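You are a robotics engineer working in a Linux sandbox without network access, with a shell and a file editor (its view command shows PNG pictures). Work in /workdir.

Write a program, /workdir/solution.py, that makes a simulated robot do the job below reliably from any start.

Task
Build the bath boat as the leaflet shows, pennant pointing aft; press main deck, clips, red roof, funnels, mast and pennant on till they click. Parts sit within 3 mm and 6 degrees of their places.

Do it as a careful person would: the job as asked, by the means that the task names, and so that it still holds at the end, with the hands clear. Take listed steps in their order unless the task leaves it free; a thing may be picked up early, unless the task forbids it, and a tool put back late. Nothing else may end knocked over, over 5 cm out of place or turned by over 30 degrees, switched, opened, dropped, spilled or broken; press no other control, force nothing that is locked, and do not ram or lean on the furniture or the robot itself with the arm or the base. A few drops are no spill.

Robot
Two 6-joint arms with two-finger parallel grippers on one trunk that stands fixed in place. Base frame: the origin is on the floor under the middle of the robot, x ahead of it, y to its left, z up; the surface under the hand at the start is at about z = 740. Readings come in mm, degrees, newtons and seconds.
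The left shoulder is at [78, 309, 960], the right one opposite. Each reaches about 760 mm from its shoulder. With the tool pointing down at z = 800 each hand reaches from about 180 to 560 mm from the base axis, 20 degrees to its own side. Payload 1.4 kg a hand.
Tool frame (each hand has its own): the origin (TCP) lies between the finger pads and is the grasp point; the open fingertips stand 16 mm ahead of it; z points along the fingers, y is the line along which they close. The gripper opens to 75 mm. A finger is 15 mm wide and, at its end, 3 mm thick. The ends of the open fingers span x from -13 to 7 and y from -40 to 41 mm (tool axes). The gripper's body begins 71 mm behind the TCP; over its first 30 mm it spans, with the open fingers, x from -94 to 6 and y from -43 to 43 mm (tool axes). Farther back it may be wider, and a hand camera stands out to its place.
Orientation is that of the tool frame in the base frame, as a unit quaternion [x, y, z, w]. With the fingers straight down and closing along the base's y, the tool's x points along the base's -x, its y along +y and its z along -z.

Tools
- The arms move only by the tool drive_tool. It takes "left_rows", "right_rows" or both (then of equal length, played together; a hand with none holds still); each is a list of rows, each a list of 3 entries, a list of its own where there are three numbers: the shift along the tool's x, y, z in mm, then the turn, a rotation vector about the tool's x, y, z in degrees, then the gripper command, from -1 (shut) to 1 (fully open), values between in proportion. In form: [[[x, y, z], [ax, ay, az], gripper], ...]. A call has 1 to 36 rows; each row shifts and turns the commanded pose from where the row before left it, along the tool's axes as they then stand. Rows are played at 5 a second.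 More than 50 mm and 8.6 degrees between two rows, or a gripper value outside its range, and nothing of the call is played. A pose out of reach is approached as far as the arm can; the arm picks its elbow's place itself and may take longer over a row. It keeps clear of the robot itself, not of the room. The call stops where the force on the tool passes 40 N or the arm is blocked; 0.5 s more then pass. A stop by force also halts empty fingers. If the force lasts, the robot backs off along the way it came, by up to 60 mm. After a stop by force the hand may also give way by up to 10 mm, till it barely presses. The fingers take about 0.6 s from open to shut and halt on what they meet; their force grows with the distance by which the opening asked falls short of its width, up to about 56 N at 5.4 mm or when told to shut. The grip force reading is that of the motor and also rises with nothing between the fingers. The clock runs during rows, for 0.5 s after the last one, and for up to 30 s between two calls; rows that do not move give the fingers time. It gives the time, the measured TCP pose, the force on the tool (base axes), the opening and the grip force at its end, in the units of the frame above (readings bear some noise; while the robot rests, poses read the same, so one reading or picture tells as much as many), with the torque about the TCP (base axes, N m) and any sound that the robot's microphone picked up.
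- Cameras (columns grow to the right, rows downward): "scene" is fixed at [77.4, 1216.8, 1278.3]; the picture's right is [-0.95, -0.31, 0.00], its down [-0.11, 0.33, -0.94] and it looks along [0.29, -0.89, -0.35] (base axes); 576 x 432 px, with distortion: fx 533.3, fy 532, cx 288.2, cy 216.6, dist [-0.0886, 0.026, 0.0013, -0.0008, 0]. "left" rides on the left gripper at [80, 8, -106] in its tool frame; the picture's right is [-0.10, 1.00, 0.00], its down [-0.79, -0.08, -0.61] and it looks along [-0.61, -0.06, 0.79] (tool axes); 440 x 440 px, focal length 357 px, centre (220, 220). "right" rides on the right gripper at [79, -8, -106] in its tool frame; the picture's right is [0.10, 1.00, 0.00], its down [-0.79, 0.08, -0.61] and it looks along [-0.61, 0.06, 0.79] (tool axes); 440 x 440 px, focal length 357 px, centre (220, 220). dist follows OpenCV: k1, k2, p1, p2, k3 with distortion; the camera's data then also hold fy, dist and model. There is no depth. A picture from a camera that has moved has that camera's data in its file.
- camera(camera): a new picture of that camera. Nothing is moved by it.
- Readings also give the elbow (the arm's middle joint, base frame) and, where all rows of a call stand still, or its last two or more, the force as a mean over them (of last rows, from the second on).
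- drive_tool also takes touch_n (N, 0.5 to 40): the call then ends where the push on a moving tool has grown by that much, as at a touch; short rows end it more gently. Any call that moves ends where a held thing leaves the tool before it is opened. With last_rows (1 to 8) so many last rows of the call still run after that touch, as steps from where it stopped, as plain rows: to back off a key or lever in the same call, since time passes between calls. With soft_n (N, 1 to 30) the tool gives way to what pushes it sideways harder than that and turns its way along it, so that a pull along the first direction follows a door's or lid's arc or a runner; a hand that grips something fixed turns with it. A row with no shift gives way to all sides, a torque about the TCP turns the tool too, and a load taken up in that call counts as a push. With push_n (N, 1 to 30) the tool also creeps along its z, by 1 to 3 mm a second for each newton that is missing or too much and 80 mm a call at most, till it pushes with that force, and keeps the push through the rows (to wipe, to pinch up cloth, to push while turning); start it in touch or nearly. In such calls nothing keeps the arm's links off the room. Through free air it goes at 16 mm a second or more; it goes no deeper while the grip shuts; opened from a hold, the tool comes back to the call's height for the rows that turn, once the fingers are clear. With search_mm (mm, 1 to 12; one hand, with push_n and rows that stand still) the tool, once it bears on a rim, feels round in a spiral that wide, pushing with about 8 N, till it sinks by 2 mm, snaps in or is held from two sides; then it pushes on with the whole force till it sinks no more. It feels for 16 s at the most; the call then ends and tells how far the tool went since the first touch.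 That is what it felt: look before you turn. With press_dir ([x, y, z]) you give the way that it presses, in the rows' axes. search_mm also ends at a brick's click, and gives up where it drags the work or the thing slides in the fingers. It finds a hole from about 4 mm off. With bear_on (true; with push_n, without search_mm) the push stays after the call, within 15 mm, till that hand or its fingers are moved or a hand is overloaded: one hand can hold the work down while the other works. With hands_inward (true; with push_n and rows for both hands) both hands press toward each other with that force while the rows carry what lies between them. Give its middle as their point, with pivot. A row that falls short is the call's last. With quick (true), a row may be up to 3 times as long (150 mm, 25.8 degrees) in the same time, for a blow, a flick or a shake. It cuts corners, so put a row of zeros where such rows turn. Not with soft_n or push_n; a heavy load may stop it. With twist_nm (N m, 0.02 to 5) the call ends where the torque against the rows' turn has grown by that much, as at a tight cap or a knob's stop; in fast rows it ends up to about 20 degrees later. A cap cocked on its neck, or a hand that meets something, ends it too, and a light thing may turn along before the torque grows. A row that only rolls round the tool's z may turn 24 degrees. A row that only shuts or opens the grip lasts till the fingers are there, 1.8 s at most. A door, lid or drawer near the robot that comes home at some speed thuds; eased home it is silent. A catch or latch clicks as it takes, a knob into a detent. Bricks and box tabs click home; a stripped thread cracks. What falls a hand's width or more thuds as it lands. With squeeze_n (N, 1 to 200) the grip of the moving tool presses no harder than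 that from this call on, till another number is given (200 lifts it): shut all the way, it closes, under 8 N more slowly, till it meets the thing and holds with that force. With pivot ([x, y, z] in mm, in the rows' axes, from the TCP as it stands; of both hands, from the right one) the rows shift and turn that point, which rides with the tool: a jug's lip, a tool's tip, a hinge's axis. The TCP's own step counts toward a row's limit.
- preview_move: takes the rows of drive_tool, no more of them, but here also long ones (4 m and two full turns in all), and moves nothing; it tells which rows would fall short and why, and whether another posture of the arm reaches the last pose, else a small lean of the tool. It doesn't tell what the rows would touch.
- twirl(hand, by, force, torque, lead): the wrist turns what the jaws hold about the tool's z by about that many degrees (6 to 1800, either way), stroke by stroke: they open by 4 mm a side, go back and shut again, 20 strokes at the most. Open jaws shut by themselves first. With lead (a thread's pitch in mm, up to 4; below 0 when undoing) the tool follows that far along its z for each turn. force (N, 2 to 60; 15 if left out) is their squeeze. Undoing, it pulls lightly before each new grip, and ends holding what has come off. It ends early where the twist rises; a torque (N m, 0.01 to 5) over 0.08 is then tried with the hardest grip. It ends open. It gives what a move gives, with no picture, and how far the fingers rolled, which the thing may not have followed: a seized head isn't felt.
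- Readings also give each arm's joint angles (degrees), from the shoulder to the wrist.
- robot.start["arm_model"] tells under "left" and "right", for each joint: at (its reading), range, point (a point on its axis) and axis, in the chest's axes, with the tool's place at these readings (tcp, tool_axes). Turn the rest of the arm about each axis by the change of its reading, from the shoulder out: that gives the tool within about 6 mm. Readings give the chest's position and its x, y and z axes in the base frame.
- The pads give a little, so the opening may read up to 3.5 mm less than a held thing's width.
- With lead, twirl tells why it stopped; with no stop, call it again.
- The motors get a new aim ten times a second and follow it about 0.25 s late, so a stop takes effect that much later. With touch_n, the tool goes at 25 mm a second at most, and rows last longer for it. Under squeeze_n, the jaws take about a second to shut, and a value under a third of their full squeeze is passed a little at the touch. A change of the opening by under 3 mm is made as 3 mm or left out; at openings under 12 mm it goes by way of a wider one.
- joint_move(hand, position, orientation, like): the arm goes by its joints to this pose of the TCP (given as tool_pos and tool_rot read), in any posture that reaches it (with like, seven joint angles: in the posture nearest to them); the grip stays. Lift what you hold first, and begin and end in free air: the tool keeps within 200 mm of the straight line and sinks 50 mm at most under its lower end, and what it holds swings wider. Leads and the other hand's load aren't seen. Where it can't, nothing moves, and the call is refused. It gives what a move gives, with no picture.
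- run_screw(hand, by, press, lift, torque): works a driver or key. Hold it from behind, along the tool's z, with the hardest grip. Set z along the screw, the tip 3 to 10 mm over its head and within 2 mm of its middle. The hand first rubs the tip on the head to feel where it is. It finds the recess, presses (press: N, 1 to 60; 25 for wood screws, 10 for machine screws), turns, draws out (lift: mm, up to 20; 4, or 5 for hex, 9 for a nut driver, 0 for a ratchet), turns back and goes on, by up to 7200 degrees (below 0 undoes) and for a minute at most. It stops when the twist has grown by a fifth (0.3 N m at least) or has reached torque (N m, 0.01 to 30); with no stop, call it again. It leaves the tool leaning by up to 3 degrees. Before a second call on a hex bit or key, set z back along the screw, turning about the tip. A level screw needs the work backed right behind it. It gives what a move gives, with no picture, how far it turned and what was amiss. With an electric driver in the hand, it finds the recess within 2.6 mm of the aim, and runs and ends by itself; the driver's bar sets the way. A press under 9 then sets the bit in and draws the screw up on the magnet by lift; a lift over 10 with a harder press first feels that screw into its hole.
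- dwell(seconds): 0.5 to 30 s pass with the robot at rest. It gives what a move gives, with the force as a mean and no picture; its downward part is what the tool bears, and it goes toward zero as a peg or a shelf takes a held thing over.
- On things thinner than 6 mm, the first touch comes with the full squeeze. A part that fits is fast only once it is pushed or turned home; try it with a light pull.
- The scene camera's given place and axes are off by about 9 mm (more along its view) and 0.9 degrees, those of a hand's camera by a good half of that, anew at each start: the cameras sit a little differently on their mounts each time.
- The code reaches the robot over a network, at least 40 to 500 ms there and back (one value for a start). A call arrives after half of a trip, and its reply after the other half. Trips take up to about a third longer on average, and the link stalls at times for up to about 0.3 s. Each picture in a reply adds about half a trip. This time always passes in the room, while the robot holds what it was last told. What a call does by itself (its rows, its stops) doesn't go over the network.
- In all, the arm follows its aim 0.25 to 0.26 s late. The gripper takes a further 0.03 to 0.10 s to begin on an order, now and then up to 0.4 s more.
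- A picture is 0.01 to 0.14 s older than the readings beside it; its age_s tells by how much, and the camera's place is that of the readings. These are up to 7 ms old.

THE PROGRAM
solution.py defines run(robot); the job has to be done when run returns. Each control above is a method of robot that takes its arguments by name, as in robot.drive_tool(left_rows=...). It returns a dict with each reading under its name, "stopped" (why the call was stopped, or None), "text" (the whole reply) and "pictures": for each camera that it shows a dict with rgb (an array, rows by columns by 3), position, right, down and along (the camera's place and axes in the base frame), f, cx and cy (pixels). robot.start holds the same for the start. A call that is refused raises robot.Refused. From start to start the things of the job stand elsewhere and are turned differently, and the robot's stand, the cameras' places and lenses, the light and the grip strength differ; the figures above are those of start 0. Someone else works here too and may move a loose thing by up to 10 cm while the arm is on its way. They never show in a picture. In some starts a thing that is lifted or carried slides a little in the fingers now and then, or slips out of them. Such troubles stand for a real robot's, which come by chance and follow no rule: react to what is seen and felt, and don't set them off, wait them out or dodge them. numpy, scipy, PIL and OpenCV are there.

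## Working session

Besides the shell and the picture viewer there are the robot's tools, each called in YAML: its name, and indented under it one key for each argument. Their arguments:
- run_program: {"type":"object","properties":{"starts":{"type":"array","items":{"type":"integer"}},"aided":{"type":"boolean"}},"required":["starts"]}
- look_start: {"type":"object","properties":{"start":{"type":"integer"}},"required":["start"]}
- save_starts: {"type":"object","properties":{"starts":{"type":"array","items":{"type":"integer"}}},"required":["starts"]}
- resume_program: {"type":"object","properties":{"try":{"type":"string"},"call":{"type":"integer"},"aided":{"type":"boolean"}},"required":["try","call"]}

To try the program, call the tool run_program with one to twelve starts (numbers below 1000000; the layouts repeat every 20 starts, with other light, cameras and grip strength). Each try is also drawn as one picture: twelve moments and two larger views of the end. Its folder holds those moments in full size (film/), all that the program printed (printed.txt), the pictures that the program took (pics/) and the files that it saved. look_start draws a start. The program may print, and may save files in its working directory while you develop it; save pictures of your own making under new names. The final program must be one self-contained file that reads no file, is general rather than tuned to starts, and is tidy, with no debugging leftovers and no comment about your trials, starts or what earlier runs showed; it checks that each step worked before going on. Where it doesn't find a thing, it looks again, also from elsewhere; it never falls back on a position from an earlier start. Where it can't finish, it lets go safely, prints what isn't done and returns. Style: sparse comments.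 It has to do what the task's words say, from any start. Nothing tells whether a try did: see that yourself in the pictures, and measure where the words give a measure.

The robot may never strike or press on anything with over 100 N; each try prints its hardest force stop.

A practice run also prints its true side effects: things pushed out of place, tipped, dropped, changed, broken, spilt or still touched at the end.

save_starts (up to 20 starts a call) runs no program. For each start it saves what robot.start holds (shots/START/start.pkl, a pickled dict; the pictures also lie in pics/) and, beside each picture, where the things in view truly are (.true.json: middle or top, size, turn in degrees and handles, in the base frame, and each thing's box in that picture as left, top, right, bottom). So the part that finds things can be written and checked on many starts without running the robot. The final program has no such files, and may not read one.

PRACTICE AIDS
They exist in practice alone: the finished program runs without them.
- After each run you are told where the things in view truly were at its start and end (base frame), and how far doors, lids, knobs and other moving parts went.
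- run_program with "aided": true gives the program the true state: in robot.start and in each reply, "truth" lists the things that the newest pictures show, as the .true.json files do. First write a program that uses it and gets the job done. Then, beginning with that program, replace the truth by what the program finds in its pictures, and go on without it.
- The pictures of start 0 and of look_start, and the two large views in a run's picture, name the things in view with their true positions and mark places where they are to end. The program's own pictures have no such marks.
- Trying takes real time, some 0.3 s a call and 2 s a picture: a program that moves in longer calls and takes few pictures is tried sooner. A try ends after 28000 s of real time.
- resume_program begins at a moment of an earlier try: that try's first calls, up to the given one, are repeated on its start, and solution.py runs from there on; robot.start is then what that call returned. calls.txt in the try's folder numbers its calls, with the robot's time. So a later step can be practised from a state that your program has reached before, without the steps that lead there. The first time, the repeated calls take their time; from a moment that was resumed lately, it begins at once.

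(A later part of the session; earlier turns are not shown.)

View /tmp/m3.png

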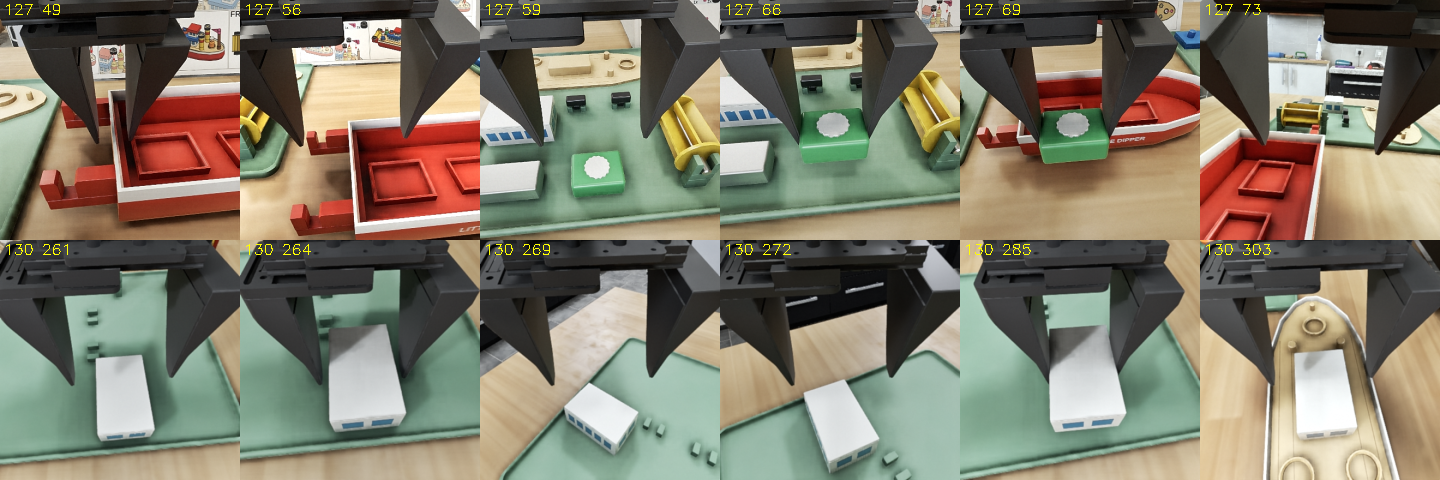

